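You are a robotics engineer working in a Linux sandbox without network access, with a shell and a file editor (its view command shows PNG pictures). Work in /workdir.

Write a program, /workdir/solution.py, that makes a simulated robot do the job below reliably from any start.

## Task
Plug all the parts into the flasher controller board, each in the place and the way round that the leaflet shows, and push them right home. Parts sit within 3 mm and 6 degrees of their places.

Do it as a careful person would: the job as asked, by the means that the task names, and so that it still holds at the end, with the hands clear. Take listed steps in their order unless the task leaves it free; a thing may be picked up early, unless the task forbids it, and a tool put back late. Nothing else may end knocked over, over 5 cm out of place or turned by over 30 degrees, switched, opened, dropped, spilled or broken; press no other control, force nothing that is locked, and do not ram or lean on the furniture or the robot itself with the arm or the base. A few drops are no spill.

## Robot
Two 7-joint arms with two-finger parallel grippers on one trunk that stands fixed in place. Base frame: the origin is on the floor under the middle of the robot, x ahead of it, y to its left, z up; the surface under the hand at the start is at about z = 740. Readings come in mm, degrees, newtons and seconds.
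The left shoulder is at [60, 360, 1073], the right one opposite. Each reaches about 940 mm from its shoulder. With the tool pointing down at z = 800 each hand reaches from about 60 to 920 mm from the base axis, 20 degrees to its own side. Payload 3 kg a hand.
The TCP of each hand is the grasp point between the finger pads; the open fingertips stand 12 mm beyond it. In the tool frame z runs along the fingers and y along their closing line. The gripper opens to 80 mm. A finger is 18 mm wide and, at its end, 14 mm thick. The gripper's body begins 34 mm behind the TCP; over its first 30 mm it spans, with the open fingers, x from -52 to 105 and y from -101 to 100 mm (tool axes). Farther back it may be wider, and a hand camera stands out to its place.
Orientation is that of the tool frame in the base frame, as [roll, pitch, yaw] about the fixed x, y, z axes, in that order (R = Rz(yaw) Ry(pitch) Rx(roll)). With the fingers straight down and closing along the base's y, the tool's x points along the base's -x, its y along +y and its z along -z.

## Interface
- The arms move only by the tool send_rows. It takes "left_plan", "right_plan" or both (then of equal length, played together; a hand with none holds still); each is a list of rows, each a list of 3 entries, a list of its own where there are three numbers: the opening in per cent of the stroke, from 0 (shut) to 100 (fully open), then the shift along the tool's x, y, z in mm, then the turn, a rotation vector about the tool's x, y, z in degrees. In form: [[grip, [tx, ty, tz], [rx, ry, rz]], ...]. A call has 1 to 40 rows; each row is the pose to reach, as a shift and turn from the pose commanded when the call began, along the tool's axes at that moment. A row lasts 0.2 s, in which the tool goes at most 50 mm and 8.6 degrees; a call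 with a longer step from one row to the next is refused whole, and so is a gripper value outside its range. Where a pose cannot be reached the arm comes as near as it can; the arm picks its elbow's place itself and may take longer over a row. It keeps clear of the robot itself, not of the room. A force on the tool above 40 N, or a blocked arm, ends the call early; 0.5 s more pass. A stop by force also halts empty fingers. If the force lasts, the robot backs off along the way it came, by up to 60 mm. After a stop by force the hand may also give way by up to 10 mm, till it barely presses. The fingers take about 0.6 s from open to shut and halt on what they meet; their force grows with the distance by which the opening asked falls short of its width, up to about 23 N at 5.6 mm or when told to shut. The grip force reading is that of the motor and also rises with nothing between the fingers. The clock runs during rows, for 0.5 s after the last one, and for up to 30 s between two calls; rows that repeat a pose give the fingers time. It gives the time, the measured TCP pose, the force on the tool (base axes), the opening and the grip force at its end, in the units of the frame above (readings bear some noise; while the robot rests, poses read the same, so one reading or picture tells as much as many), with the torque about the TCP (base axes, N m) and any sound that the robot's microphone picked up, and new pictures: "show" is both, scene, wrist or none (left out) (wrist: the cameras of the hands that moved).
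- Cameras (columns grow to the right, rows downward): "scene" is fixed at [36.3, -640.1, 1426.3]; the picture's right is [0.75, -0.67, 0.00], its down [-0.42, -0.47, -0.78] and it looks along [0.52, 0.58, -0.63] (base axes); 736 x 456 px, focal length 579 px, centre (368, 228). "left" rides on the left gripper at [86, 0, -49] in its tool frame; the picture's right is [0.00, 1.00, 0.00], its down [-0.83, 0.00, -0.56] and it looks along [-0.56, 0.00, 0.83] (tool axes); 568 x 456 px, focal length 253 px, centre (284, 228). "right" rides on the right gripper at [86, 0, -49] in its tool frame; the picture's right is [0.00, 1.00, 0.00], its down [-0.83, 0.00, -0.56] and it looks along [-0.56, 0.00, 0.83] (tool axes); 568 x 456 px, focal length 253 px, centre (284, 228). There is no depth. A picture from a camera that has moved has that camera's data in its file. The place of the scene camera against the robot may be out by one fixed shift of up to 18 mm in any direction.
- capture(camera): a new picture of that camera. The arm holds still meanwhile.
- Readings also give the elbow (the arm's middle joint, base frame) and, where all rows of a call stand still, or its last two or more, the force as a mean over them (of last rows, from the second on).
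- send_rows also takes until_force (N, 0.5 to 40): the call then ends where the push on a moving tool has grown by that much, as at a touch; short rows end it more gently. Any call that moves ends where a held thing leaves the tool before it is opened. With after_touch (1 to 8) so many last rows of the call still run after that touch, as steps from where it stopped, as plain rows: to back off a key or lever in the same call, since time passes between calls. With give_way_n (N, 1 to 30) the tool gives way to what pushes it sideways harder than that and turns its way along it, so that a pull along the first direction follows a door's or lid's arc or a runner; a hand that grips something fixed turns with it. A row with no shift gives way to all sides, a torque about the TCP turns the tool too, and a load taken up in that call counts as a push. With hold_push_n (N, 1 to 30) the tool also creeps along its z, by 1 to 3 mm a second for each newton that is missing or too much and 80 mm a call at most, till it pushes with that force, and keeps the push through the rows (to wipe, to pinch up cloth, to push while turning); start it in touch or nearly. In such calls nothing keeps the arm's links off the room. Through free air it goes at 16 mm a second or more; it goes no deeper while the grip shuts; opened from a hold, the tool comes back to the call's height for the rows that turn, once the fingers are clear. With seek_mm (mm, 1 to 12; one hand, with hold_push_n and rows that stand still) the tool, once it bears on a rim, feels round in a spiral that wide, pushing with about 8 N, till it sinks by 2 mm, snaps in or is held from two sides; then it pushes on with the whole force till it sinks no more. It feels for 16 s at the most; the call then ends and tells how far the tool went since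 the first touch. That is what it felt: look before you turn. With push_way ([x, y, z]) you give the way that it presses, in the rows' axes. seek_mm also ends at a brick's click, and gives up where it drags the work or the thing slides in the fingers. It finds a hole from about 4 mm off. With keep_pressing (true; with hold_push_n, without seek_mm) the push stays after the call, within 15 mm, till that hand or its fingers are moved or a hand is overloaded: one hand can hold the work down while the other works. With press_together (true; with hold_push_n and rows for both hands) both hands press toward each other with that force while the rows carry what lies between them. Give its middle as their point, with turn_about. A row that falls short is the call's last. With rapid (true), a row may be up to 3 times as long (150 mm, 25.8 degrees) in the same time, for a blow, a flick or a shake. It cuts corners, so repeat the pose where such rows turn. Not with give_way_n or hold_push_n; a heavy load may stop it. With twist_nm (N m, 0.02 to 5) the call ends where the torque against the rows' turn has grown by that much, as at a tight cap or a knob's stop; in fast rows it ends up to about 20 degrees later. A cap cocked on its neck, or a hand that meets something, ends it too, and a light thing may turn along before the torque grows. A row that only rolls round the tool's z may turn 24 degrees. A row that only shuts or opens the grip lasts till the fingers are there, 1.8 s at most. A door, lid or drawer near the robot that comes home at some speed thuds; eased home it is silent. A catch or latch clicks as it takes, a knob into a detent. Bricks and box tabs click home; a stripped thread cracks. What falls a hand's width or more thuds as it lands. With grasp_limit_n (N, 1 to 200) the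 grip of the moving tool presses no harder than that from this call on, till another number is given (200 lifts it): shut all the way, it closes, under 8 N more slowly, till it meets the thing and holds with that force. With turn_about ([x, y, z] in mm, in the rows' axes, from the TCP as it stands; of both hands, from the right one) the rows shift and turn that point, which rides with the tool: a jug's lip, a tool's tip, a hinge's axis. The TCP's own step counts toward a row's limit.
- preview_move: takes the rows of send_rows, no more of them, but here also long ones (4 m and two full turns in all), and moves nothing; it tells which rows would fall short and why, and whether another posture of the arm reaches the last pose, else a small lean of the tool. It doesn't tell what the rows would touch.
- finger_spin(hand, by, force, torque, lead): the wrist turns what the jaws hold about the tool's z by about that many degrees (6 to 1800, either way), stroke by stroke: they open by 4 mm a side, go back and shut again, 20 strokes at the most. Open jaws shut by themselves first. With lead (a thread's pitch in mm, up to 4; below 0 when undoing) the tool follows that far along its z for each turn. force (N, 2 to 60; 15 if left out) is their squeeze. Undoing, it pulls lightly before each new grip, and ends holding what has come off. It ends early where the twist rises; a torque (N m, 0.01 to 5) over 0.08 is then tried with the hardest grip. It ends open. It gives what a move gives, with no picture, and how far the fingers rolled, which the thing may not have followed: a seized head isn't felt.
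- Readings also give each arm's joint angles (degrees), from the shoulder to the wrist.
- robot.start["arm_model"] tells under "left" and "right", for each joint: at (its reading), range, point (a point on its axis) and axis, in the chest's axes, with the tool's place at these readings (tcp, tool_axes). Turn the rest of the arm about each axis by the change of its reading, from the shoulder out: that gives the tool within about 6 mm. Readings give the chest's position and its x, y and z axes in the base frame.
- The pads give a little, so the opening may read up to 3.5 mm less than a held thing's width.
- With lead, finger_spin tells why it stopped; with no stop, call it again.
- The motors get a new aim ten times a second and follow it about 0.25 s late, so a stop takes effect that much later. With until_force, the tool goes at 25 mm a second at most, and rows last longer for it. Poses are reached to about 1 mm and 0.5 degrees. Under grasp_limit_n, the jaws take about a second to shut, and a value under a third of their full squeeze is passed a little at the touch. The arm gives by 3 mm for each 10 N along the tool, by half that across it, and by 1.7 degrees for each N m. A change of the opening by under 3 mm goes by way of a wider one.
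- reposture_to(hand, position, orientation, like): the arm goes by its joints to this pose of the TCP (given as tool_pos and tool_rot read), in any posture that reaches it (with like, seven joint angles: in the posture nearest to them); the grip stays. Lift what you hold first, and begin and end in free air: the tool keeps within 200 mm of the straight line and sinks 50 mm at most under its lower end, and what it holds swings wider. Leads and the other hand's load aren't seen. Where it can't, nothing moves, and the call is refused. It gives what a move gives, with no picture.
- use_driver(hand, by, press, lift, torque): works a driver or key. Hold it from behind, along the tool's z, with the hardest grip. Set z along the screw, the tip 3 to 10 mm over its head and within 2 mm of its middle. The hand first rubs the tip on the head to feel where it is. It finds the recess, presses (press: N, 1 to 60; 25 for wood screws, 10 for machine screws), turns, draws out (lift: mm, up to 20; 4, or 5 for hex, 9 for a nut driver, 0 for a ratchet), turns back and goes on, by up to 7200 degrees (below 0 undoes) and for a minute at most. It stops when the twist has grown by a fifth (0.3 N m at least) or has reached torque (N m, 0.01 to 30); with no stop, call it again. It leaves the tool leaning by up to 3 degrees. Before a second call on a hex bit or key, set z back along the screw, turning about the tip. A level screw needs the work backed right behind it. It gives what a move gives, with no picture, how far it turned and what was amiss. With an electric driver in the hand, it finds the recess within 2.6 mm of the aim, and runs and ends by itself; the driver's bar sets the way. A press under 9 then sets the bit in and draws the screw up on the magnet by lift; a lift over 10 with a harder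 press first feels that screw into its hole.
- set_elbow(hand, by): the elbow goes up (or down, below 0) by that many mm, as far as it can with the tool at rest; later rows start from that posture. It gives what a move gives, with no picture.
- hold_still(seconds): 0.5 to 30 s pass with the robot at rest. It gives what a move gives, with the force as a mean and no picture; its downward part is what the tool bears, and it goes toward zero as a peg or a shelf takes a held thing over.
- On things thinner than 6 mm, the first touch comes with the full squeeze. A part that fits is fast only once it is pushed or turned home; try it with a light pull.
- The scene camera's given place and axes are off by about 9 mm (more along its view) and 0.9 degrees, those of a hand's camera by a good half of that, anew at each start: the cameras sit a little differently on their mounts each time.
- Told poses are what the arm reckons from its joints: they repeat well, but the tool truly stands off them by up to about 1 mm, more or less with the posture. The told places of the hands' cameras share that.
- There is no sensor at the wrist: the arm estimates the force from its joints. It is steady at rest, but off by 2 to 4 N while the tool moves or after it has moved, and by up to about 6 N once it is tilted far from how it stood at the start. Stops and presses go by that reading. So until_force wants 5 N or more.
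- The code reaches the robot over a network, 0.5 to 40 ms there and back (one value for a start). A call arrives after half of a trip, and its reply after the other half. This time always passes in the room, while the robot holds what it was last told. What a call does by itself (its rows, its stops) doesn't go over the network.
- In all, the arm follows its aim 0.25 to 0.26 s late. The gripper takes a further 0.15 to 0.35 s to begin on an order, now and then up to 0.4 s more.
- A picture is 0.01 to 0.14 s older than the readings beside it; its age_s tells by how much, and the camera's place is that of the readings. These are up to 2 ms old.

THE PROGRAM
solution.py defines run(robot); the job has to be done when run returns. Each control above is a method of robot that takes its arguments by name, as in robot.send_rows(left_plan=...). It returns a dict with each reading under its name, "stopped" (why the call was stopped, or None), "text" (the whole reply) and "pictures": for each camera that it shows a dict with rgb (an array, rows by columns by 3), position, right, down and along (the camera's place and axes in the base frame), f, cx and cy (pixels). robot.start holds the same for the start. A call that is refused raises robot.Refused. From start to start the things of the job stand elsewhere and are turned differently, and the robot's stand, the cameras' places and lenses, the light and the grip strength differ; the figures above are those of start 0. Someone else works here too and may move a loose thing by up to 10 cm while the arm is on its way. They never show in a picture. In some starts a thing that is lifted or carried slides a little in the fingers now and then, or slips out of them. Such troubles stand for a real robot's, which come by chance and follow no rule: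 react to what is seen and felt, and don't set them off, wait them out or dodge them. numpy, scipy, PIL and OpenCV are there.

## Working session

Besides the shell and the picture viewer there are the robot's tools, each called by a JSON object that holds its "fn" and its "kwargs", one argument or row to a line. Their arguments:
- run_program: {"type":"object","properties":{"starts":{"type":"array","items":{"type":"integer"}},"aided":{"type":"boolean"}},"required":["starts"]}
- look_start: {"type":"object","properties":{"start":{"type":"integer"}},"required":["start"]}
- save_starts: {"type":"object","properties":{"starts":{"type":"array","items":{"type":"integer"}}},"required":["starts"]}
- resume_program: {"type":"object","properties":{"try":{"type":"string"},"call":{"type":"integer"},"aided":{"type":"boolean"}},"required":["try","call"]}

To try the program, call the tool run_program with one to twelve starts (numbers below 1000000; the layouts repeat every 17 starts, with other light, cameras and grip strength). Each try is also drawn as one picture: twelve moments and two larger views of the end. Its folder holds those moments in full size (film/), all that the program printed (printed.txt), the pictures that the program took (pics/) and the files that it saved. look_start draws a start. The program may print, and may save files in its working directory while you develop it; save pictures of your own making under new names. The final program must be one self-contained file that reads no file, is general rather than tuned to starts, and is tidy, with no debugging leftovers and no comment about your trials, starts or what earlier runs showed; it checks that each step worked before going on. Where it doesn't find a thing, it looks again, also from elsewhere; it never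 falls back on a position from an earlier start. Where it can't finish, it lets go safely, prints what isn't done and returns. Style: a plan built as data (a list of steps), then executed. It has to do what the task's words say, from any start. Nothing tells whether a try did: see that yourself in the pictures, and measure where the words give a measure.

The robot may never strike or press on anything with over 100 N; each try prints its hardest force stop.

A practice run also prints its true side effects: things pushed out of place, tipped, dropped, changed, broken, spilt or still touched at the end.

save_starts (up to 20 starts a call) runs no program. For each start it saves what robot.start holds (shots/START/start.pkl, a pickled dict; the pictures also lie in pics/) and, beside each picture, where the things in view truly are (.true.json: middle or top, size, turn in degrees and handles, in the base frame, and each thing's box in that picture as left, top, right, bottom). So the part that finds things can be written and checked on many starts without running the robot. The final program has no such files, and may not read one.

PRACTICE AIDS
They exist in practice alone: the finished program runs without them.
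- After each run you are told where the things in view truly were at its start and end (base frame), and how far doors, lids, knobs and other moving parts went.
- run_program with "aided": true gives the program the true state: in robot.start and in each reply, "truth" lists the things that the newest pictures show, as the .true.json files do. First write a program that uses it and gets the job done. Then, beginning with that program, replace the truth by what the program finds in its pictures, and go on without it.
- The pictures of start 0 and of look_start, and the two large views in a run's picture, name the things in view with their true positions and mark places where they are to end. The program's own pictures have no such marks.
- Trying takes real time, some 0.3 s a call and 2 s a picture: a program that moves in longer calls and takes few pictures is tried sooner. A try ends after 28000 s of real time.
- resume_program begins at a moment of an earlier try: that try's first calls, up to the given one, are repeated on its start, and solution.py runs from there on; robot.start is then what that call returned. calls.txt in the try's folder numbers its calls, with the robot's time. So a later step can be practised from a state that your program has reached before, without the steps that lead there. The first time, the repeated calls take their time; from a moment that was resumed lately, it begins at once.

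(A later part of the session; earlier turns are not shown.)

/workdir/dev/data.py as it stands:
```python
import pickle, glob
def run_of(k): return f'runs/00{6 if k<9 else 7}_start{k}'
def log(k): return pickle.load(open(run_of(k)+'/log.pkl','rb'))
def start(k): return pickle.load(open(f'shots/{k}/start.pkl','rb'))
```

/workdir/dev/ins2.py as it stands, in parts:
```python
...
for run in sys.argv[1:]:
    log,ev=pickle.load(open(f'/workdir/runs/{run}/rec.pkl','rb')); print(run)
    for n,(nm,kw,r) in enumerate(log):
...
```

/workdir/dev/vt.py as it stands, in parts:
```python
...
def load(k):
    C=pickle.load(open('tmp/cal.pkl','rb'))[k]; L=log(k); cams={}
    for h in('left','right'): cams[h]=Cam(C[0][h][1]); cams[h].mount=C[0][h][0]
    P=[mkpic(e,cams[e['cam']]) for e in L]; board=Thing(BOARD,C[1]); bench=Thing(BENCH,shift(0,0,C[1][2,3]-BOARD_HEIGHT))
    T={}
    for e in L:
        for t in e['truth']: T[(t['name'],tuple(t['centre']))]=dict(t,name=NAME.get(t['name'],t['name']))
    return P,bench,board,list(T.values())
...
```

```bash
cd /workdir; cat src/e_scene.py src/f_parts.py
```

```text
# ----------------------------------------------------------------------------------------------
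# Finding the big things, and calibrating the cameras on the board
# ----------------------------------------------------------------------------------------------

BENCH_ABOUT = 740.0
MAP_STEP = 3.0
MAP_GRID = np.stack(np.meshgrid(np.arange(150, 1150, MAP_STEP), np.arange(-750, 750, MAP_STEP)), -1)


def seen_at(picture, points):
    """The pixels of points, and which of them the picture shows past its own hand."""
    pixels = picture.project(points)
    return pixels, picture.inside(pixels) & (sample(picture.clear, pixels / 4) > 0.99)


def map_of(pictures, materials, height):
    """From above: how surely each place at a height shows these materials (-1 to 1; 0 if unseen)."""
    points = np.dstack([MAP_GRID, np.full(MAP_GRID.shape[:2], height)])
    total, count = np.zeros((2, *MAP_GRID.shape[:2]), np.float32)
    for picture in pictures:
        pixels, seen = seen_at(picture, points)
        total[seen] += 2 * picture.shares(pixels[seen])[:, [MATERIAL[name] for name in materials]].sum(1) - 1
        count += seen
    return total / np.maximum(count, 1)


def best_place(shown, model, materials, window, yaws):
    """How well (-1 to 1), and where at best, a window about a model's origin matches a map."""
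    span = int(math.hypot(*window) / MAP_STEP)
    steps = np.arange(-span, span + 1) * MAP_STEP
    grid = np.stack(np.meshgrid(steps, steps, [1000.0]), -1).reshape(-1, 3)
    met = model.cast(grid, np.tile(-Z, (len(grid), 1)))[1]
    within = np.all(np.abs(grid[:, :2]) <= window, axis=1)
    marked = np.isin(model.materials[met], [MATERIAL[name] for name in materials])
    wanted, unwanted = within & marked, within & ~marked
    pattern = np.float32(wanted / wanted.sum() - unwanted / unwanted.sum()).reshape(len(steps), -1) / 2
    best = (-1.0, None)
    for yaw in yaws:
        kernel = cv2.warpAffine(pattern, cv2.getRotationMatrix2D((span, span), -float(yaw), 1), pattern.shape)
        _, score, _, (column, row) = cv2.minMaxLoc(cv2.filter2D(shown, -1, kernel, borderType=cv2.BORDER_CONSTANT))
        if score > best[0]:
            best = (score, shift(*MAP_GRID[row, column], 0) @ turn(Z, yaw))
    return best


def find_board(picture, yaws=range(0, 360, 4)):
    """The board as one picture shows it, or None."""
    height, greens = BENCH_ABOUT + BOARD_HEIGHT, ("laminate", "green")
    score, flat = best_place(map_of([picture], greens, height + 4), BOARD, greens, (128, 76), yaws)
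    if score < 0.25:
        return None
    start, around = shift(0, 0, height) @ flat, [Thing(BENCH, shift(0, 0, height - 60))]
    guess = Thing(BOARD, start, doubt_of(start, (10, 10, 15, 1, 1, 4)))
    board = fit(guess, [picture], around, (12, 9, 7, 5, 4, 3, 2, 1.5))
    return board if edge_support(board, [picture], around) > 0.25 else None


def tint_of(picture, board):
    """The camera's colour cast, from the bare bench before and behind the board."""
    points = [(x, side * y, -BOARD_HEIGHT) for x in range(-150, 150, 6) for y in range(100, 150, 6)
              for side in (-1, 1)]
    pixels, seen = seen_at(picture, apply(board.pose, points))
    colours = sample(cv2.blur(picture.raw, (5, 5)), pixels[seen]) + 1.0
    return np.median(colours / colours.mean(1, keepdims=True), axis=0).astype(np.float32)


TOOL_DOUBT = np.array([0.4, 0.4, 0.4, 0.06, 0.06, 0.06])


def centre_on_pads(camera, pictures):
    """Shifts a camera's mount so that the open fingers lie where its pictures show them."""
    riding = [picture.taken_from(np.eye(4)) for picture in pictures if picture.camera is camera]
    for picture in riding:
        picture.hand = []
    guess = Thing(pads(riding[0].opening), np.eye(4), doubt_of(np.eye(4), (3, 3, 3, 0.01, 0.01, 0.01)))
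    found = fit(guess, riding, [], (9, 6, 4, 2, 1.5))
    if edge_support(found, riding, []) > 0.25:
        camera.mount = shift(-found.pose[:3, 3]) @ camera.mount
        camera.pad_point = apply(inverse(camera.mount), np.zeros(3))


def calibrate(sightings):
    """Sets the cameras' mounts so that their sightings of the board agree, and gives the board's pose.

    A sighting is a picture, the board's pose in that camera's axes, and the doubt of that pose.
    """
    cameras = list({picture.camera: None for picture, *_ in sightings})
    mounts, first = [camera.mount for camera in cameras], sightings[0][0].pose @ sightings[0][1]
    scales = [np.linalg.inv(np.linalg.cholesky(4 * doubt + doubt_of(first, TOOL_DOUBT, picture.tool)))
              for picture, _, doubt in sightings]

    def settle(steps):
        for camera, mount, step in zip(cameras, mounts, steps.reshape(-1, 6)[1:]):
            camera.mount = nudged(mount, step)
        return nudged(first, steps[:6])

    def misfit(steps):
        board = settle(steps)
        errors = [scale @ step_between(picture.pose @ local, board)
                  for (picture, local, _), scale in zip(sightings, scales)]
        errors += [step_between(camera.told, camera.mount) / (10, 10, 10, 2, 2, 2) for camera in cameras]
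        errors += [apply(camera.mount, camera.pad_point) / 0.1 for camera in cameras if camera.pad_point is not None]
        return np.concatenate([*errors, board[2, :2] / 0.0005, [(board[2, 3] - BENCH_ABOUT - BOARD_HEIGHT) / 2]])

    return settle(least_squares(misfit, np.zeros(6 + 6 * len(cameras)), loss="soft_l1", f_scale=2).x)


ON_BENCH = np.array([8, 8, 0.01, 0.01, 0.01, 4])


def find_fittings(pictures, board, bench):
    """The parts holders, the leaflet and the tape, as far as the pictures show them."""
    level, found = bench.pose[2, 3], []
    facing = bearing(board.pose[:3, 0])

    for model, materials, height, window, yaws, count in (
            (HOLDER, ["pink"], HOLDER_HEIGHT, (60, 80), np.arange(0, 180, 4), 2),
            (LEAFLET, ["white", "cream", "metal"], 0, (240, 30), facing + np.arange(-30, 31, 1.5), 1),
            (TAPE, ["tape", "yellow"], 0, (16, 200), facing + np.arange(-10, 11), 1)):
        shown = map_of(pictures, materials, level + height)
        for _ in range(count):
            score, flat = best_place(shown, model, materials, window, yaws)
            if score > 0.35:
                start = shift(0, 0, level) @ flat
                guess = Thing(model, start, doubt_of(start, ON_BENCH))
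                found.append(fit(guess, pictures, [bench, board, *found], (7, 4, 2)))
                shown[np.linalg.norm(MAP_GRID - flat[:2, 3], axis=2) < 85] = -1
    return found


CELL = 8.0
CELLS = np.stack(np.meshgrid(np.arange(150, 1200, CELL), np.arange(-850, 850, CELL)), -1)


def bare_bench(picture):
    """Which of a picture's coarse pixels show the bench, in light or shade, or the tape on it."""
    names = ("bench", "shadow", "tape")
    bare = picture.coarse_shares[..., [MATERIAL[name] for name in names]].sum(-1) > 0.5
    return np.float32(cv2.morphologyEx(np.uint8(bare), cv2.MORPH_CLOSE, np.ones((3, 3))))


def map_clutter(pictures, bench, known):
    """Boxes round whatever else stands on the bench, and the cells where the bench is free.

    A place is empty if some picture shows the bench, or a known thing, through it.
    """
    level, heights = bench.pose[2, 3], np.array([0, 10, 25, 45, 70, 100, 135, 175])
    points = np.stack([np.dstack([CELLS, np.full(CELLS.shape[:2], level + height)]) for height in heights])
    views, empty = np.zeros((2, *points.shape[:3]))
    for picture in pictures:
        pixels = np.stack(np.meshgrid(*(np.arange(0.5, side, 2) for side in picture.size)), -1)
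        covered = cast(known, picture.eye, picture.rays(pixels[::2, ::2].reshape(-1, 2)))[1] >= 0
        covered = cv2.dilate(np.float32(covered).reshape(pixels[::2, ::2].shape[:2]), np.ones((5, 5)))
        pixels, seen = seen_at(picture, points)
        seen &= picture.rays(pixels)[..., 2] < -0.35
        views += seen
        empty += seen & (np.maximum(sample(bare_bench(picture), pixels / 2), sample(covered, pixels / 4)) > 0.9)
    free = cv2.morphologyEx(np.uint8(empty[0] > 0.5 * views[0]), cv2.MORPH_OPEN, np.ones((5, 5)))
    _, labels, stats, _ = cv2.connectedComponentsWithStats(free)
    outline = cv2.convexHull(cv2.findNonZero(np.uint8(labels == 1 + stats[1:, 4].argmax())))
    on_bench = cv2.erode(cv2.fillConvexPoly(np.zeros_like(free), outline, 1), np.ones((3, 3))) > 0
    layers = np.cumprod((empty == 0) & (views > 0) & on_bench, axis=0).sum(0)
    tops = np.where(layers > 1, np.r_[heights, 220][layers], 0)
    tops = tops[:len(tops) // 2 * 2, :tops.shape[1] // 2 * 2].reshape(len(tops) // 2, 2, -1, 2).max(axis=(1, 3))
    spans = [(*about(x, 2 * CELL), *about(y, 2 * CELL), level, level + tops[row, column])
             for row, column in np.argwhere(tops) for x, y in [CELLS[2 * row, 2 * column] + CELL / 2]]
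    return Boxes.spanning(*spans), (free > 0) & on_bench


# ----------------------------------------------------------------------------------------------
# Finding parts
# ----------------------------------------------------------------------------------------------

@dataclass(eq=False)
class Part(Thing):
    """merit: how well it explains its pictures. lead: by how much it beats itself turned round.

    blades_seen: whether the yaw of a buzzer, which doesn't show from above, has been found.
    """
    kind: Kind = None
    merit: float = 0.0
    lead: float = 0.0
    blades_seen: bool = False

    @property
    def upright(self):
        return self.pose[2, 2] > 0.9

    def at(self, where, doubt=None):
        return replace(self, pose=where, doubt=self.doubt if doubt is None else doubt)


def height_under(things, places):
    """The height of the topmost surface at each place."""
    depth = np.full(len(places), np.inf)
    eyes = np.c_[np.asarray(places)[:, :2], np.full(len(places), 2000.0)]
    for thing in things:
        back = inverse(thing.pose)
        depth = np.minimum(depth, thing.model.cast(apply(back, eyes), np.tile(-back[:3, 2], (len(eyes), 1)))[0])
    return 2000 - depth


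def gains(picture, pixels, others):
    """For each pixel and material, how much better (-1 to 1) it explains the pixel than the other things do.

    Also gives how far each pixel's ray is free; that is 0 where the picture shows nothing.
    """
    depth, expected, _ = cast([*others, *picture.hand], picture.eye, picture.rays(pixels))
    likely = likelihoods(sample(picture.features, pixels))
    likely[:, MATERIAL["black"]] += 0.5 * likely[:, MATERIAL["grey"]]
    usual = likely[np.arange(len(pixels)), expected]
    usual += np.where(expected == MATERIAL["bench"], 0.3 * likely[:, MATERIAL["shadow"]], 0)
    floor = likely[:, MATERIAL["unknown"], None]
    hidden = (expected == MATERIAL["unknown"]) | ~picture.inside(pixels)
    return (likely - usual[:, None]) / (likely + usual[:, None] + floor), np.where(hidden, 0, depth)


def window_about(picture, point, radius, cells):
    steps = np.linspace(-1, 1, cells) * radius * picture.scale(point) * picture.obliquity(point)
    return picture.project(point) + np.stack(np.meshgrid(steps, steps), -1)


def agreement(part, pictures, others):
    """How well (up to 1) the part explains its pixels, less for its colour spilling over its outline."""
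    score, area, body = 0.0, 60.0, MATERIAL[part.kind.colour]
    for picture in pictures:
        pixels = window_about(picture, part.centre, part.model.radius + 5, 44).reshape(-1, 2)
        gain, free = gains(picture, pixels, others)
        depth, material, _ = cast([part], picture.eye, picture.rays(pixels))
        shown, covered = depth < free + 1, np.uint8(material >= 0).reshape(44, 44)
        rim = (cv2.dilate(covered, np.ones((9, 9))) > cv2.dilate(covered, np.ones((3, 3)))).ravel() & (free > 0)
        score += np.maximum(gain[shown, material[shown]], gain[shown, body]).sum() - gain[rim, body].clip(0).sum()
        area += shown.sum()
    return score / area


def marks_shown(part, pictures, others):
    """The evidence, up to 1 a picture and mark, for or against screws, stripe or chip being where they should."""
    evidence, body = 0.0, MATERIAL[part.kind.colour]
    for picture in pictures:
        window = window_about(picture, part.centre, part.model.radius, 64)
        pixels, seen = window.reshape(-1, 2), picture.inside(window.reshape(-1, 2))
        depth, material, normal = cast([part], picture.eye, picture.rays(pixels))
        seen &= depth < cast([*others, *picture.hand], picture.eye, picture.rays(pixels))[0]
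        seen &= cv2.erode(np.uint8(seen).reshape(64, 64), np.ones((3, 3))).ravel() > 0
        features = sample(picture.features, pixels)
        for number in set(material[seen]) - {body, MATERIAL["brass"]}:
            marked = seen & (material == number)
            plain = seen & (material == body) & (normal @ unit(normal[marked].mean(0)) > 0.7)
            if plain.sum() > 10:
                way = CLASS_MEANS[number] - CLASS_MEANS[body]
                strength = (features[marked].mean(0) - np.median(features[plain], axis=0)) @ way / (way @ way)
                area = marked.sum() * np.sum((window[0, 1] - window[0, 0]) ** 2)
                evidence += min(area / 40, 1) * np.clip(strength / 0.12 - 1, -1, 1)
    return evidence


def resting_poses(kind, rest, picture, pixel, others):
    """The poses in which a part could rest like that with its middle on a pixel's ray, each with its doubt."""
    level, around = others[0].pose[2, 3], np.array([(0, 0, 0), (7, 0, 0), (-7, 0, 0), (0, 7, 0), (0, -7, 0)])
    rise, result = apply(rest, kind.model.centre)[2], []
    span = 360 // max(len(kind.turns), 2) if abs(rest[2, 2]) > 0.99 else 360
    for support, tolerance in ((0, 1), (PLATE_HEIGHT, 1), (HOLDER_HEIGHT, 1), (BOARD_HEIGHT, 1), (BOARD_HEIGHT + 11, 4)):
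        for sunk in {0, rest[2, 3] * (rest[2, 2] > 0.99 and support in (HOLDER_HEIGHT, BOARD_HEIGHT + 11))}:
            place = picture.on_level(pixel, level + support - sunk + rise) - rise * Z
            if np.abs(height_under(others, place + around) - level - support).min() < tolerance:
                doubt = (4, 4, 4, 12, 12, 12) if support > 20 else (4, 4, 0.3, 4, 4, 12) if sunk else (4, 4, 0.1, 0.5, 0.5, 12)
                result += [(shift(place) @ turn(Z, yaw) @ rest, doubt) for yaw in range(0, span, 15)]
    return result


def likely_poses(kind, picture, pixel, others):
    """For each way of resting, the two poses that best explain the picture about a pixel, as parts."""
    cells, slack, chosen = 26, 8, []
    middle = picture.on_level(pixel, others[0].pose[2, 3] + 15)
    wide = window_about(picture, middle, 1.1 * kind.model.radius * (cells + 2 * slack) / cells, cells + 2 * slack)
    gain, free = gains(picture, wide.reshape(-1, 2), others)
    gain = np.where(free > np.linalg.norm(middle - picture.eye) - 45, gain[:, MATERIAL[kind.colour]] + 0.2, 0)
    shifted = np.lib.stride_tricks.sliding_window_view(gain.reshape(wide.shape[:2]), (cells, cells))
    rays = picture.rays(wide[slack:-slack, slack:-slack].reshape(-1, 2))
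    for rest in kind.rests:
        poses = resting_poses(kind, rest, picture, pixel, others)
        if not poses:
            continue
        backs = np.array([inverse(where) for where, _ in poses])
        eyes = np.repeat(backs[:, :3, :3] @ picture.eye + backs[:, :3, 3], len(rays), axis=0)
        met = kind.model.cast(eyes, (rays @ backs[:, :3, :3].transpose(0, 2, 1)).reshape(-1, 3))[1]
        drawn = kind.model.materials[met].reshape(len(poses), -1) == MATERIAL[kind.colour]
        scores, first = drawn @ shifted.reshape(-1, cells * cells).T, len(chosen)
        for number in np.argsort(-scores.max(1)):
            where, sigmas = poses[number]
            if len(chosen) < first + 2 and all(np.linalg.norm(step_between(where, part.pose)[3:]) > 35
                                               or abs(where[2, 3] - part.pose[2, 3]) > 4 for part in chosen[first:]):
                row, column = divmod(scores[number].argmax(), 2 * slack + 1)
                centre = apply(where, kind.model.centre)
                moved = picture.on_level(pixel + wide[row, column] - wide[slack, slack], centre[2])
                where = shift(moved - centre) @ where
                chosen.append(Part(kind.model, where, doubt_of(where, sigmas, shift(moved)), kind))
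    return chosen


def best_views(part, pictures, others, count=3):
    """The pictures that show a part unhidden and largest."""
    rated, corners = [], apply(part.pose, part.model.corners)
    points = part.centre + np.array([(0, 0, 4), (9, 0, 4), (-9, 0, 4), (0, 9, 4), (0, -9, 4)])
    for picture in pictures:
        pixels, seen = seen_at(picture, points)
        if seen.sum() >= 3:
            seen &= cast(others, picture.eye, picture.rays(pixels))[0] > np.linalg.norm(part.centre - picture.eye) - 15
            area = cv2.contourArea(cv2.convexHull(np.float32(picture.project(corners))))
            rated.append((seen.mean() ** 2 * area / picture.obliquity(part.centre) ** 2, picture))
    return [picture for rating, picture in sorted(rated, key=lambda pair: -pair[0])[:count] if rating > 30]


def oddness(part):
    """What counts against a way of resting that is seldom found: on its head, or on a narrow side."""
    return 0.08 if part.pose[2, 2] < -0.7 else 0.04 if abs(part.pose[2, 0]) > 0.7 > part.pose[2, 2] else 0.0


def rated(part, pictures, others):
    """The part with its merit; turned half round if its marks and outline speak for that."""
    half_turn = turn(Z, 180)
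    rivals = [part]
    if len(part.kind.turns) == 1:
        rivals.append(part.at(part.pose @ half_turn, adjoint(half_turn) @ part.doubt @ adjoint(half_turn).T))
    marks = np.array([marks_shown(rival, pictures, others) for rival in rivals])
    outline = np.array([edge_support(rival, pictures, others) for rival in rivals])
    support = marks + 4 * outline
    support[0] += min(part.lead, 1)
    best = np.argmax(support)
    merit = 0.5 * agreement(rivals[best], pictures, others) + 0.75 * outline[best] - oddness(part)
    return replace(rivals[best], merit=merit + 0.12 * np.clip(marks[best] / len(pictures), -1, 1), lead=np.ptp(support))


def fitted(guess, pictures, others):
    """The part fitted to pictures and rated."""
    reach = np.clip(3 * max(picture.scale(guess.centre) for picture in pictures), 3, 7)
    return rated(fit(guess, pictures, others, (reach, 0.6 * reach, 2, 1.5)), pictures, others)


def patches(picture, colour, others):
    """Part-sized patches of a colour that the other things don't account for: worth, pixel and place."""
    pixels = np.stack(np.meshgrid(*(np.arange(0.5, side, 2) for side in picture.size)), -1)
    number, marked = MATERIAL[colour], np.zeros(pixels.shape[:2], np.uint8)
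    possible = picture.coarse_shares[..., [number] + [MATERIAL["grey"]] * (colour == "black")].sum(-1) > 0.15
    gain, free = gains(picture, pixels[possible], others)
    marked[possible] = (gain[:, number] > 0.5) & (free > 0) & (free < 600)
    marked = cv2.morphologyEx(cv2.morphologyEx(marked, cv2.MORPH_OPEN, np.ones((2, 2)), anchor=(0, 0)),
                              cv2.MORPH_CLOSE, np.ones((3, 3)))
    _, _, stats, middles = cv2.connectedComponentsWithStats(marked)
    result = []
    for (*_, width, height, area), middle in zip(stats[1:], 2 * middles[1:] + 2.5):
        place = picture.on_level(middle, others[0].pose[2, 3] + 15)
        to_mm = 2 / picture.scale(place)
        if 50 < area * to_mm ** 2 < 3500 and max(width, height) * to_mm < 110:
            result.append((area / picture.obliquity(place) ** 5, middle, place))
    return result


def best_part(guesses, pictures, others):
    """The guess that fits the pictures best, or None."""
    viewed = [(guess, best_views(guess, pictures, others)) for guess in guesses]
    ranked = sorted(((agreement(guess, views, others) - 2 * oddness(guess), guess, views)
                     for guess, views in viewed if views), key=lambda row: -row[0])
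    rivals = [(fitted(guess, views, others), guess, views) for rating, guess, views in ranked[:5]
              if rating > max(ranked[0][0] - 0.35, 0.05)]
    best, guess, views = max(rivals, key=lambda rival: rival[0].merit, default=(None,) * 3)
    if best is None or best.merit < 0.3:
        return None
    doubt = adjoint(inverse(best.pose) @ guess.pose)
    again = replace(best, doubt=doubt @ guess.doubt @ doubt.T, lead=0.0)
    return fitted(again, best_views(best, pictures, others, 4) or views, others)


def find_parts(kinds, pictures, others, wanted):
    """Parts of these kinds, best first, at places that wanted(place) accepts; others[0] is the bench."""
    found = []
    for colour in dict.fromkeys(kind.colour for kind in kinds):
        known, tried = others + [part for part in found if part.merit > 0.55], []
        leads = [(picture, *patch) for picture in pictures for patch in patches(picture, colour, known)]
        for picture, _, pixel, place in sorted(leads, key=lambda lead: -lead[1]):
            sure = [part for part in found if part.merit > 0.55]
            explained = any(np.linalg.norm(np.cross(part.centre - picture.eye, picture.rays(pixel)))
                            < 0.8 * part.model.radius for part in sure if part.kind.colour == colour)
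            tries = 5 if any(np.linalg.norm(place - part.centre) < 20 for part in found) else 2
            if explained or not wanted(place) or sum(np.linalg.norm(place - old) < 15 for old in tried) >= tries:
                continue
            tried.append(place)
            best = best_part([guess for kind in KINDS if kind.colour == colour
                              for guess in likely_poses(kind, picture, pixel, others + sure)], pictures, others + sure)
            if best and best.merit > 0.35:
                same = [part for part in found if np.linalg.norm(part.centre - best.centre) < 15]
                if all(part.merit < best.merit for part in same):
                    found = [part for part in found if part not in same] + [best]
    return sorted((part for part in found if part.kind in kinds), key=lambda part: -part.merit)


BLADE_YAWS = np.arange(0, 180, 2.0)


def blade_evidence(buzzer, picture, others):
    """For each of the yaws, how well its blades account for the upright edges seen under a standing buzzer."""
    foot = buzzer.pose[:3, 3] - 4 * Z
    steps = np.arange(-10, 10.1, 0.2) * picture.scale(foot)
    pixels = picture.project(foot) + np.stack(np.meshgrid(steps, steps[10:-10:2]), -1)
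    rays, blur = picture.rays(pixels.reshape(-1, 2)), 0.8 / (steps[1] - steps[0])
    free = cast([*others, *picture.hand], picture.eye, rays)[0] > np.linalg.norm(foot - picture.eye) - 9
    free &= ~np.isin(cast([buzzer], picture.eye, rays)[1], [MATERIAL["white"], MATERIAL["black"]])
    free = cv2.erode(np.uint8(free).reshape(pixels.shape[:2]), np.ones((5, 7))) > 0
    image = cv2.GaussianBlur(np.log(sample(picture.colours, pixels) + 8), (0, 0), blur / 2)
    slopes = np.array([np.gradient(np.roll(image, by, axis=1), axis=1)[free] for by in range(-2, 3)])
    evidence = np.zeros(len(BLADE_YAWS))
    for number, yaw in enumerate(BLADE_YAWS if free.sum() > 300 else []):
        back = inverse(shift(buzzer.pose[:3, 3]) @ turn(Z, yaw))
        _, met, normal = buzzer.model.cast(apply(back, picture.eye), rays @ back[:3, :3].T)
        faces = [np.float32((met == solid) & (np.abs(normal[:, 0]) > least)).reshape(free.shape)
                 for solid in (2, 3) for least in (-1, 0.7)]
        faces = np.array([np.gradient(cv2.GaussianBlur(face, (0, 0), blur, sigmaY=blur / 2), axis=1)[free] for face in faces])
        shares = faces @ slopes
        explained = np.sum(shares * np.linalg.solve(faces @ faces.T + np.diag([0.01, 0.05] * 2), shares), axis=(1, 2))
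        evidence[number] = -np.log(1 - explained.max() / np.sum(slopes[2] ** 2) * 0.9)
    return evidence
```

```bash
cd /workdir; cat dev/calls.py dev/q.py dev/rp.py dev/h1.py dev/h2.py dev/v1.py dev/build.sh dev/ed.py; ls runs/013_start16 runs/013_start16/film; sed -n 183,225p runs/013_start16/calls.txt | cut -c1-200
```

```text
import sys,pickle,numpy as np
log,ev=pickle.load(open(f'/workdir/runs/{sys.argv[1]}/rec.pkl','rb'))
a,b=int(sys.argv[2]),int(sys.argv[3]); hand='left'
for n in range(a,min(b+1,len(log))):
    nm,kw,r=log[n]
    if isinstance(r,str): print(n,nm,'REFUSED',r); continue
    if nm=='capture':
        h=kw['camera']; p=log[[k for k in range(n) if log[k][0]!='capture'][-1]][2][h+'_tool_pos']
        print(n,'capture',h,[(t['name'],t['centre'],t['yaw'],t['tilt']) for t in r.get('truth') or [] if np.linalg.norm(np.array(t['centre'])-p)<30]); continue
    h='left' if 'left_plan' in kw or kw.get('hand')=='left' else 'right'
    rows=kw.get(h+'_plan',[[0,[0]*3]])
    extra=[l for l in r['text'].split('\n') if not l.startswith(('left','right','time_s','chest'))]
    print(n,h[0],r['time_s'],len(rows),'g%.0f'%rows[-1][0],np.round(rows[-1][1],1),{k:(np.round(v,1).tolist()) for k,v in kw.items() if 'plan' not in k},r[h+'_tool_pos'],r[h+'_tool_rot'],'F',r[h+'_wrist_force'],'w',r[h+'_width'],[e[:int(sys.argv[4]) if len(sys.argv)>4 else 30] for e in extra])
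# helper: replay to a call and hand back the job
from rp import *
import io, contextlib
def cache(run):
    of=sol.find_parts
    def cached(kinds,pictures,others,wanted):
        f=f'tmp/cache_{run}.pkl'; big=len(pictures)>8 and not getattr(cached,'used',0)
        if big: cached.used=1
        if big and os.path.exists(f): return [Part(KIND[n].model,w,d,KIND[n],m,l) for n,w,d,m,l in pickle.load(open(f,'rb'))]
        r=of(kinds,pictures,others,wanted)
        if big: pickle.dump([(p.kind.name,p.pose,p.doubt,p.merit,p.lead) for p in r],open(f,'wb'))
        return r
    sol.find_parts=cached
    return of
def pic_at(job,R,n):
    h=R.log[n][1]['camera']; arm=job.arms[h=='right']; shot=R.shot(n,h)
    w=R.log[[k for k in range(n) if R.log[k][0]!='capture'][-1]][2][h+'_width']
    return Picture(shot,arm.camera,told_pose(shot)@inverse(arm.camera.told),w)
def upto(run,n,quiet=True,rec=True):
    J={}
    init=sol.Job.__init__
    def spy(s,*a): init(s,*a); J['job']=s
    sol.Job.__init__=spy
    R=Replay(run,n)
    with contextlib.redirect_stdout(io.StringIO() if quiet else sys.stdout):
        try: sol.run(R)
        except Stop: pass
    sol.Job.__init__=init
    return J['job'],R
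def joints(run):
    log,_=pickle.load(open(f'runs/{run}/rec.pkl','rb'))
    for n,(nm,kw,r) in enumerate(log):
        if nm=='send_rows':
            h='left' if 'left_plan' in kw else 'right'
            if len(kw[h+'_plan'])>8 and 'until_force' not in kw: print(n,h[0],np.round(r[h+'_tool_pos']),np.round(r[h+'_tool_rot']),np.round(r[h+'_joint angles']))
# replay a recorded run offline:  python3 rp.py 008_start0 [stop_at_call]
from vt import *
import glob
class Stop(BaseException): pass
class Replay:
    replay=True
    class Refused(Exception): pass
    def __init__(s,run,stop=10**9):
        s.dir='runs/'+run; s.log,s.events=pickle.load(open(s.dir+'/rec.pkl','rb')); s.n=0; s.start=s.log[0][2]; s.stop=stop
        s.files=dict(zip([n for n,e in enumerate(s.log) if e[0]=='capture'],sorted((f for f in glob.glob(s.dir+'/pics/*.png') if '/000_' not in f),key=lambda f:int(f.split('/')[-1].split('_')[0]))))
    def shot(s,n,c): return dict(s.log[n][2]['pictures'][c],rgb=cv2.imread(s.files[n])[...,::-1].copy())
    def __getattr__(s,name):
        def call(**kw):
            s.n+=1
            if s.n>s.stop or s.n>=len(s.log): raise Stop()
            nm,k,reply=s.log[s.n]
            if nm!=name: print('DIVERGED at',s.n,nm,name); raise Stop()
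            if isinstance(reply,str): raise s.Refused(reply)
            return dict(reply,pictures={c:s.shot(s.n,c) for c in reply['pictures']})
        return call
if __name__=='__main__':
    exec(open('dev/rec.py').read(),sol.__dict__)
    try: sol.run(Replay(sys.argv[1],*map(int,sys.argv[2:])))
    except Stop: pass
# in-hand pictures: prior (magenta) and the truth
from v1 import *
def cases(run):
    job,R=setup(run)
    for n,tag,d in R.events:
        if tag=='carried':
            p=pic_at(job,R,n); kind=KIND[d['kind']]
            T=[t for t in R.log[n][2].get('truth') or [] if NAME.get(t['name'],t['name'])==kind.name and np.linalg.norm(np.array(t['centre'])-p.tool[:3,3])<40]
            job.scene.placed={e[2]['socket']:SOCK[e[2]['socket']] for e in R.events if e[1]=='choose' and e[0]<n and e[2]['socket']!=[f for f in R.events if f[1]=='choose' and f[0]<n][-1][2]['socket']}
            yield n,job,p,kind,d,T[0] if T else None
if __name__=='__main__':
    ims=[];labs=[]; want=[int(a) for a in sys.argv[2:]]
    for n,job,p,kind,d,t in cases(sys.argv[1]):
        c=kind.model.centre
        print(n,kind.name,'prior',apply(d['before'],c).round(1),'fit',apply(d['held'],c).round(1),'true',t and apply(inverse(p.tool),t['centre']).round(1),t and (t['yaw'],t['tilt']))
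        if n in want:
            for w in ('before','held'):
                ims.append(overlay(p,[Thing(kind.model,p.tool@d[w])],job.scene.things(),sc=2,crop=(214,200,354,400))); labs.append(f'{n} {w}')
    sheet(ims,4,labels=labs)
# in-hand hypotheses on recorded pictures
from h1 import *
for run in sys.argv[1:]:
    for n,job,p,kind,d,t in cases(run):
        c=kind.model.centre; t0=time.time()
        r=found_in_hand(Part(kind.model,p.tool@d['before'],kind=kind),p,job.scene.things()); now=inverse(p.tool)@r.pose
        print(n,kind.name,'moved',(apply(now,c)-apply(d['before'],c)).round(1),rotation_vector(now@inverse(d['before'])).round(0),'err',t and (apply(inverse(p.tool),t['centre'])-apply(now,c)).round(1),'tilt',t and (t['tilt'],round(angle_between(r.pose[:3,2],Z))),f'{time.time()-t0:.1f}s')
# verification pictures of runs 009: how far from home does the fit put the part?
from q import *
import importlib.util
SOCK={s.socket:s.kind for s in PLAN}
def setup(run):
    log,ev=pickle.load(open(f'runs/{run}/rec.pkl','rb'))
    f=f'tmp/cal_{run}.pkl'
    if not os.path.exists(f):
        of=sol.Workplace.take_stock
        def spy(s,p): raise Stop()
        sol.Workplace.take_stock=spy; job,R=upto(run,80); sol.Workplace.take_stock=of
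        pickle.dump(([(a.camera.told,a.camera.mount,a.camera.tint) for a in job.arms],job.scene.board.pose),open(f,'wb'))
    cams,B=pickle.load(open(f,'rb')); R=Replay(run); job=Job(R,PLAN)
    for a,c in zip(job.arms,cams): a.camera=Camera(*c)
    job.scene=Scene(Thing(BOARD,B),{}); return job,R
if __name__=='__main__':
  ims=[];labs=[]
  for run in sys.argv[1:]:
    job,R=setup(run); sc=job.scene
    for n,(nm,kw,r) in enumerate(R.log):
        if nm=='capture' and n>3 and 'seek_mm' in R.log[n-3][1] and R.log[n-2][1][kw['camera']+'_plan'][0][0]>0:
            s=[e for e in R.events if e[1]=='choose' and e[0]<n][-1][2]['socket']; kind=SOCK[s]; p=pic_at(job,R,n)
            home=Part(kind.model,sc.home(s),kind=kind); B=job.board_in(p,[home]); home=home.at(B@shift(SOCKETS[s][0]))
            others=[Thing(BOARD,B)]+sc.things(sc.board); line=f'{n} {s:8s}'
            for up in (0,3,6):
                g=home.at(home.pose@shift(0,0,-up))   # as if the part stood this much too high
                f=fitted(loosened(g,(.7,.7,4,3,3,3 if len(kind.turns)<3 and kind is not BUZZER else .1)),[p],others); m=step_between(g.pose,f.pose)
                line+=f' | {m[:3].round(1)} {np.linalg.norm(m[3:]):.1f} m{f.merit:.2f}'+(f' l{f.lead:.1f}' if up==0 else '')
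            print(line); sc.placed[s]=kind
            ims.append(overlay(p,[home],others,sc=2,crop=50,raw=False)); labs.append(s)
  sheet(ims,7,labels=labs)
#!/bin/bash
cd /workdir && cat src/*.py > tmp/sol.py && if [ "$1" = install ]; then cat tmp/sol.py $2 > solution.py; fi
def sub(path, old, new, count=1):
    s=open(path).read(); assert s.count(old)>=1, (path, old); open(path,'w').write(s.replace(old,new,count))
def between(path, a, b, new):
    s=open(path).read(); i=s.index(a); j=s.index(b,i) if b else len(s); open(path,'w').write(s[:i]+new+s[j:])
a,b,c,d,e,f,g,h,i,j=sorted(__import__('glob').glob('/workdir/src/*.py'))[:10]
runs/013_start16:
calls.txt
film
film.png
pics
printed.txt
rec.pkl
solution.py

runs/013_start16/film:
00_0s.png
01_69s.png
02_118s.png
03_170s.png
04_243s.png
05_343s.png
06_531s.png
07_734s.png
08_906s.png
09_1059s.png
10_1306s.png
11_1496s.png
183 371.4 s send_rows
184 372.7 s send_rows
185 372.8 s capture
186 375.4 s send_rows
187 377.7 s reposture_to
188 379.7 s send_rows
189 379.7 s capture
190 381.1 s send_rows
191 383.4 s send_rows
192 383.5 s capture
193 385.2 s send_rows
194 385.3 s capture
195 388.0 s send_rows
196 388.1 s capture
197 393.0 s send_rows
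198 394.6 s reposture_to
199 396.5 s send_rows
200 396.5 s capture
201 397.5 s send_rows
202 401.1 s send_rows
203 402.4 s send_rows
204 403.7 s send_rows
205 405.1 s send_rows
206 416.2 s send_rows
207 421.2 s reposture_to
208 423.1 s send_rows
209 423.1 s capture
210 424.1 s send_rows
211 427.7 s send_rows
212 429.0 s send_rows
213 430.3 s send_rows
214 431.7 s send_rows
215 432.7 s send_rows
216 434.3 s send_rows
217 435.6 s send_rows
218 438.0 s send_rows
219 438.0 s capture
220 439.8 s send_rows
221 439.8 s capture
222 442.6 s send_rows
223 442.6 s capture
224 446.7 s send_rows
225 448.5 s reposture_to
```

```bash
cd /workdir; cat > dev/calls.py <<'E'
import sys,pickle,numpy as np
np.set_printoptions(suppress=True)
log,ev=pickle.load(open(f'/workdir/runs/{sys.argv[1]}/rec.pkl','rb'))
a,b=int(sys.argv[2]),int(sys.argv[3]); W=int(sys.argv[4]) if len(sys.argv)>4 else 30
for n in range(a,min(b+1,len(log))):
    nm,kw,r=log[n]
    if isinstance(r,str): print(n,nm,'REFUSED',r); continue
    if nm=='capture':
        h=kw['camera']; p=log[[k for k in range(n) if log[k][0]!='capture'][-1]][2][h+'_tool_pos']
        print(n,'capture',h,[(t['name'],t['centre'],t['yaw'],t['tilt']) for t in r.get('truth') or [] if np.linalg.norm(np.array(t['centre'])-p)<(int(sys.argv[5]) if len(sys.argv)>5 else 30) and 'board' not in t['name'] and 'socket' not in t['name']]); continue
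    h='left' if 'left_plan' in kw or kw.get('hand')=='left' else 'right'
    if nm=='reposture_to': print(n,h[0],'reposture',r[h+'_tool_pos'],r['stopped']); continue
    rows=kw.get(h+'_plan',[[0,[0]*3]])
    extra=[l for l in r['text'].split('\n') if not l.startswith(('left','right','time_s','chest','heard','stopped','done','Done'))]
    print(n,h[0],r['time_s'],len(rows),'g%.0f'%rows[-1][0],{k[:5]:(np.round(v,1).tolist()) for k,v in kw.items() if 'plan' not in k and 'way' not in k} or '',r[h+'_tool_pos'],np.round(r[h+'_tool_rot']),'F',r[h+'_wrist_force'],'w',r[h+'_width'],r.get('heard') or '',(r['stopped'] or '')[:W])
E
python3 dev/calls.py 013_start16 186 222 60 75
```

```text
186 r 375.4 7 g62  [499.8, -70.9, 1000.1] [ 180.   -0. -165.] F [1.6, 1.5, -0.1] w 49.9  
187 r reposture [500.0, -175.4, 999.7] None
188 r 379.7 7 g62  [517.7, -174.9, 818.4] [180.  30. 180.] F [2.1, 2.5, -0.4] w 49.9  
189 capture right []
190 r 381.1 4 g62  [518.0, -175.5, 868.6] [180.  30. 180.] F [1.7, 1.9, -1.1] w 49.9  
191 r 383.4 9 g100  [545.5, -174.7, 859.1] [-180.  -25. -180.] F [0.7, 0.5, 0.5] w 80.0  
192 capture right []
193 r 385.2 6 g100  [506.8, -177.9, 846.4] [ 180.   -0. -165.] F [3.6, 0.5, 1.5] w 80.0  
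194 capture right []
195 r 388.0 11 g100  [517.1, -177.9, 843.6] [-180.   -8. -100.] F [1.9, 2.3, -1.4] w 80.0  
196 capture right []
197 r 393.0 6 g100  [499.6, -178.5, 1001.0] [ 180.    0. -100.] F [0.4, 1.6, -1.1] w 80.0  
198 r reposture [499.7, -123.1, 1000.1] None
199 r 396.5 7 g42  [523.9, -123.2, 811.9] [-180.   27.  -59.] F [1.9, 1.4, 0.8] w 33.3  
200 capture right [('buzzer', [515.0, -110.0, 752.0], 32.0, 90)]
201 r 397.5 2 g42  [523.9, -124.8, 797.6] [-180.   27.  -58.] F [2.1, 1.4, 0.4] w 33.3  
202 r 401.1 15 g42 {'until': 6.0} [524.3, -124.6, 763.0] [-180.   27.  -58.] F [2.3, 2.4, 1.7] w 33.3  
203 r 402.4 2 g0  [524.3, -124.6, 763.1] [-180.   27.  -58.] F [2.3, 2.3, 1.9] w 21.1  
204 r 403.7 2 g34  [524.3, -124.6, 763.0] [-180.   27.  -58.] F [2.2, 2.3, 1.6] w 27.2  
205 r 405.1 4 g34  [524.1, -124.0, 812.4] [-180.   27.  -58.] F [2.2, 2.9, 2.4] w 27.2  
206 r 416.2 7 g34  [501.3, -124.8, 1000.3] [180.   0. -58.] F [1.9, 2.0, -0.1] w 27.2  
207 r reposture [499.5, -113.7, 1000.3] None
208 r 423.1 7 g40  [517.9, -113.7, 812.1] [180.  -0. 122.] F [2.6, 1.3, 0.5] w 32.3  
209 capture right [('buzzer', [514.0, -111.0, 752.0], 32.0, 90)]
210 r 424.1 2 g40  [515.2, -113.0, 798.0] [-180.    0.  121.] F [2.0, 2.5, 1.5] w 32.3  
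211 r 427.7 15 g40 {'until': 6.0} [516.6, -113.7, 762.2] [180.   0. 121.] F [1.9, 2.0, 0.3] w 32.3  
212 r 429.0 2 g0  [516.7, -113.7, 762.1] [180.   0. 121.] F [2.0, 1.8, 0.3] w 21.4  
213 r 430.3 4 g0  [516.8, -113.8, 812.6] [180.   0. 121.] F [3.7, 1.7, -0.2] w 21.4  
214 r 431.7 4 g0  [488.4, -52.3, 811.0] [180.   0. 135.] F [2.1, 0.6, -0.1] w 0.0  
215 r 432.7 2 g0  [488.6, -52.6, 811.1] [180.   0. 135.] F [2.3, 0.5, -0.3] w 0.0 thud, thud stopped in row 2 (right hand): the held thing left the tool;
216 r 434.3 2 g8  [488.6, -52.5, 811.1] [180.   0. 135.] F [2.4, 0.8, -0.4] w 6.1  
217 r 435.6 4 g8  [488.3, -53.0, 861.5] [180.   0. 135.] F [2.4, 2.1, 1.0] w 6.1  
218 r 438.0 9 g100  [513.3, -49.3, 858.8] [180. -25. 180.] F [1.7, -0.3, 0.6] w 80.0  
219 capture right []
220 r 439.8 6 g100  [473.4, -52.9, 845.8] [-180.   -0. -165.] F [2.3, 3.0, 0.9] w 80.0  
221 capture right []
222 r 442.6 11 g100  [485.0, -52.5, 844.2] [ 180.   -8. -100.] F [2.9, 1.0, 0.2] w 80.0  
```

```bash
cd /workdir; sed -n 1,60p dev/vt.py; cat > dev/pv.py <<'E'
# pv.py RUN scale x0,y0,x1,y1 calls... : crops of recorded pictures
import sys,glob,pickle,cv2,numpy as np
run=sys.argv[1]; sc=float(sys.argv[2]); x0,y0,x1,y1=map(int,sys.argv[3].split(','))
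log,_=pickle.load(open(f'/workdir/runs/{run}/rec.pkl','rb'))
files=dict(zip([n for n,e in enumerate(log) if e[0]=='capture'],sorted((f for f in glob.glob(f'/workdir/runs/{run}/pics/*.png') if '/000_' not in f),key=lambda f:int(f.split('/')[-1].split('_')[0]))))
ims=[]
for n in map(int,sys.argv[4:]):
    im=cv2.resize(cv2.imread(files[n])[y0:y1,x0:x1],None,fx=sc,fy=sc,interpolation=cv2.INTER_CUBIC); cv2.putText(im,str(n),(4,14),0,0.5,(0,255,255),1); ims.append(im)
k=max(1,min(len(ims),int(1400//ims[0].shape[1])))
while len(ims)%k: ims.append(ims[0]*0)
cv2.imwrite('/workdir/tmp/pv.png',np.vstack([np.hstack(ims[i:i+k]) for i in range(0,len(ims),k)]))
E
python3 dev/pv.py 013_start16 1 0,0,568,456 194 200 209 221
```

```text
import sys, os, pickle, time, subprocess
os.environ["OMP_NUM_THREADS"]=os.environ["OPENBLAS_NUM_THREADS"]="1"
os.chdir('/workdir'); subprocess.run(['dev/build.sh']); sys.path[:0]=['tmp','dev']
import sol
from sol import *
from data import *
np.set_printoptions(suppress=True,precision=2,linewidth=170)
def told(p): return pose(np.array([p['right'],p['down'],p['along']]).T,p['position'])
def ortho(T):
    T=T.copy(); T[:3,:3]=Rotation.from_matrix(T[:3,:3]).as_matrix(); return T
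NOM=pose(np.array([[0,1,0],[-math.cos(math.radians(34.2)),0,-math.sin(math.radians(34.2))],[-math.sin(math.radians(34.2)),0,math.cos(math.radians(34.2))]]).T,(86,0,-49))
class Cam:
    def __init__(s,tint=(1,1,1)): s.mount=NOM.copy(); s.told=NOM.copy(); s.pad_point=None; s.tint=np.array(tint,np.float32)
def mkpic(e,cam):
    return Picture(e['pic'],cam,ortho(told(e['pic']))@inverse(NOM),e['state'][e['cam']+'_width'])
def overlay(pic,things,others=(),sc=3,crop=None,found=False,raw=True):
    im=np.ascontiguousarray(pic.raw[...,::-1]) if raw else np.clip(pic.colours[...,::-1],0,255).astype(np.uint8)
    if crop is None: crop=(0,0,*pic.size)
    elif isinstance(crop,(int,float)):
        c=pic.project(things[0].centre).astype(int); crop=(c[0]-crop,c[1]-crop,c[0]+crop,c[1]+crop)
    x0,y0,x1,y1=map(int,crop)
    im=cv2.warpAffine(im,np.float32([[sc,0,(0.5-x0)*sc-0.5],[0,sc,(0.5-y0)*sc-0.5]]),(int((x1-x0)*sc),int((y1-y0)*sc)),flags=cv2.INTER_CUBIC)
    for t in things:
        e=visible_edges(pic,t,[o for o in list(others)+list(things) if o is not t and not (o.model is t.model and distance(o.pose,t.pose)<8)])
        if not len(e.points): continue
        for p in e.pixels: cv2.circle(im,tuple(np.int32(((p-(x0,y0)+.5)*sc-.5)*8)),6,(255,0,255),-1,cv2.LINE_AA,3)
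        if found:
            o,c=find_edges(pic,e,2)
            for p,cc in zip(e.pixels+o[:,None]*e.across,c):
                if cc>.1: cv2.circle(im,tuple(np.int32(((p-(x0,y0)+.5)*sc-.5)*8)),4,(255,255,0),-1,cv2.LINE_AA,3)
    return np.ascontiguousarray(im[::-1,::-1])
def sheet(ims,cols,out='tmp/a.png',labels=None):
    H=max(i.shape[0] for i in ims);W=max(i.shape[1] for i in ims)
    ims=[cv2.copyMakeBorder(i,0,H-i.shape[0],0,W-i.shape[1],0) for i in ims]
    for i,l in zip(ims,labels or []): cv2.putText(i,str(l),(3,13),0,0.45,(0,255,255),1)
    while len(ims)%cols: ims.append(ims[0]*0)
    cv2.imwrite(out,np.vstack([np.hstack(ims[i:i+cols]) for i in range(0,len(ims),cols)]))
TABLE=Thing(BENCH,shift(0,0,740))
SHOW=np.array([c[:3] for c in PALETTE.values()],np.uint8); SHOW[MATERIAL['unknown']]=(255,0,255); SHOW[MATERIAL['metal']]=(0,255,255); SHOW[MATERIAL['grey']]=(90,60,120)
def labels(p):
    l=likelihoods(p.features).argmax(2); im=SHOW[l][...,::-1].copy(); im[cv2.resize(p.clear,None,fx=4,fy=4)[:456,:568]<.5]//=3
    return np.ascontiguousarray(im[::-1,::-1])
NAME={'orange terminal plug':'orange plug','green terminal plug':'green plug','black knob':'knob'}
def load(k):
    C=pickle.load(open('tmp/cal.pkl','rb'))[k]; L=log(k); cams={}
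    for h in('left','right'): cams[h]=Cam(C[0][h][1]); cams[h].mount=C[0][h][0]
    P=[mkpic(e,cams[e['cam']]) for e in L]; board=Thing(BOARD,C[1]); bench=Thing(BENCH,shift(0,0,C[1][2,3]-BOARD_HEIGHT))
    T={}
    for e in L:
        for t in e['truth']: T[(t['name'],tuple(t['centre']))]=dict(t,name=NAME.get(t['name'],t['name']))
    return P,bench,board,list(T.values())
def compare(parts,T):
    names={k.name for k in KINDS}; out=[]; used=set()
    for t in T:
        if t['name'] not in names: continue
        c=[p for p in parts if p.kind.name==t['name'] and np.linalg.norm(p.centre-t['centre'])<12]
        if not c: out.append((t,None,None,None,None)); continue
        p=c[0]; used.add(id(p)); per=360/len(p.kind.turns)
        dy=0 if p.kind in(KNOB,BUZZER) or abs(p.pose[2,0])>.9 else (bearing(p.pose[:3,0])-t['yaw']+per/2)%per-per/2
        out.append((t,p,p.centre-t['centre'],dy,angle_between(p.pose[:3,2],Z)-t['tilt']))
```

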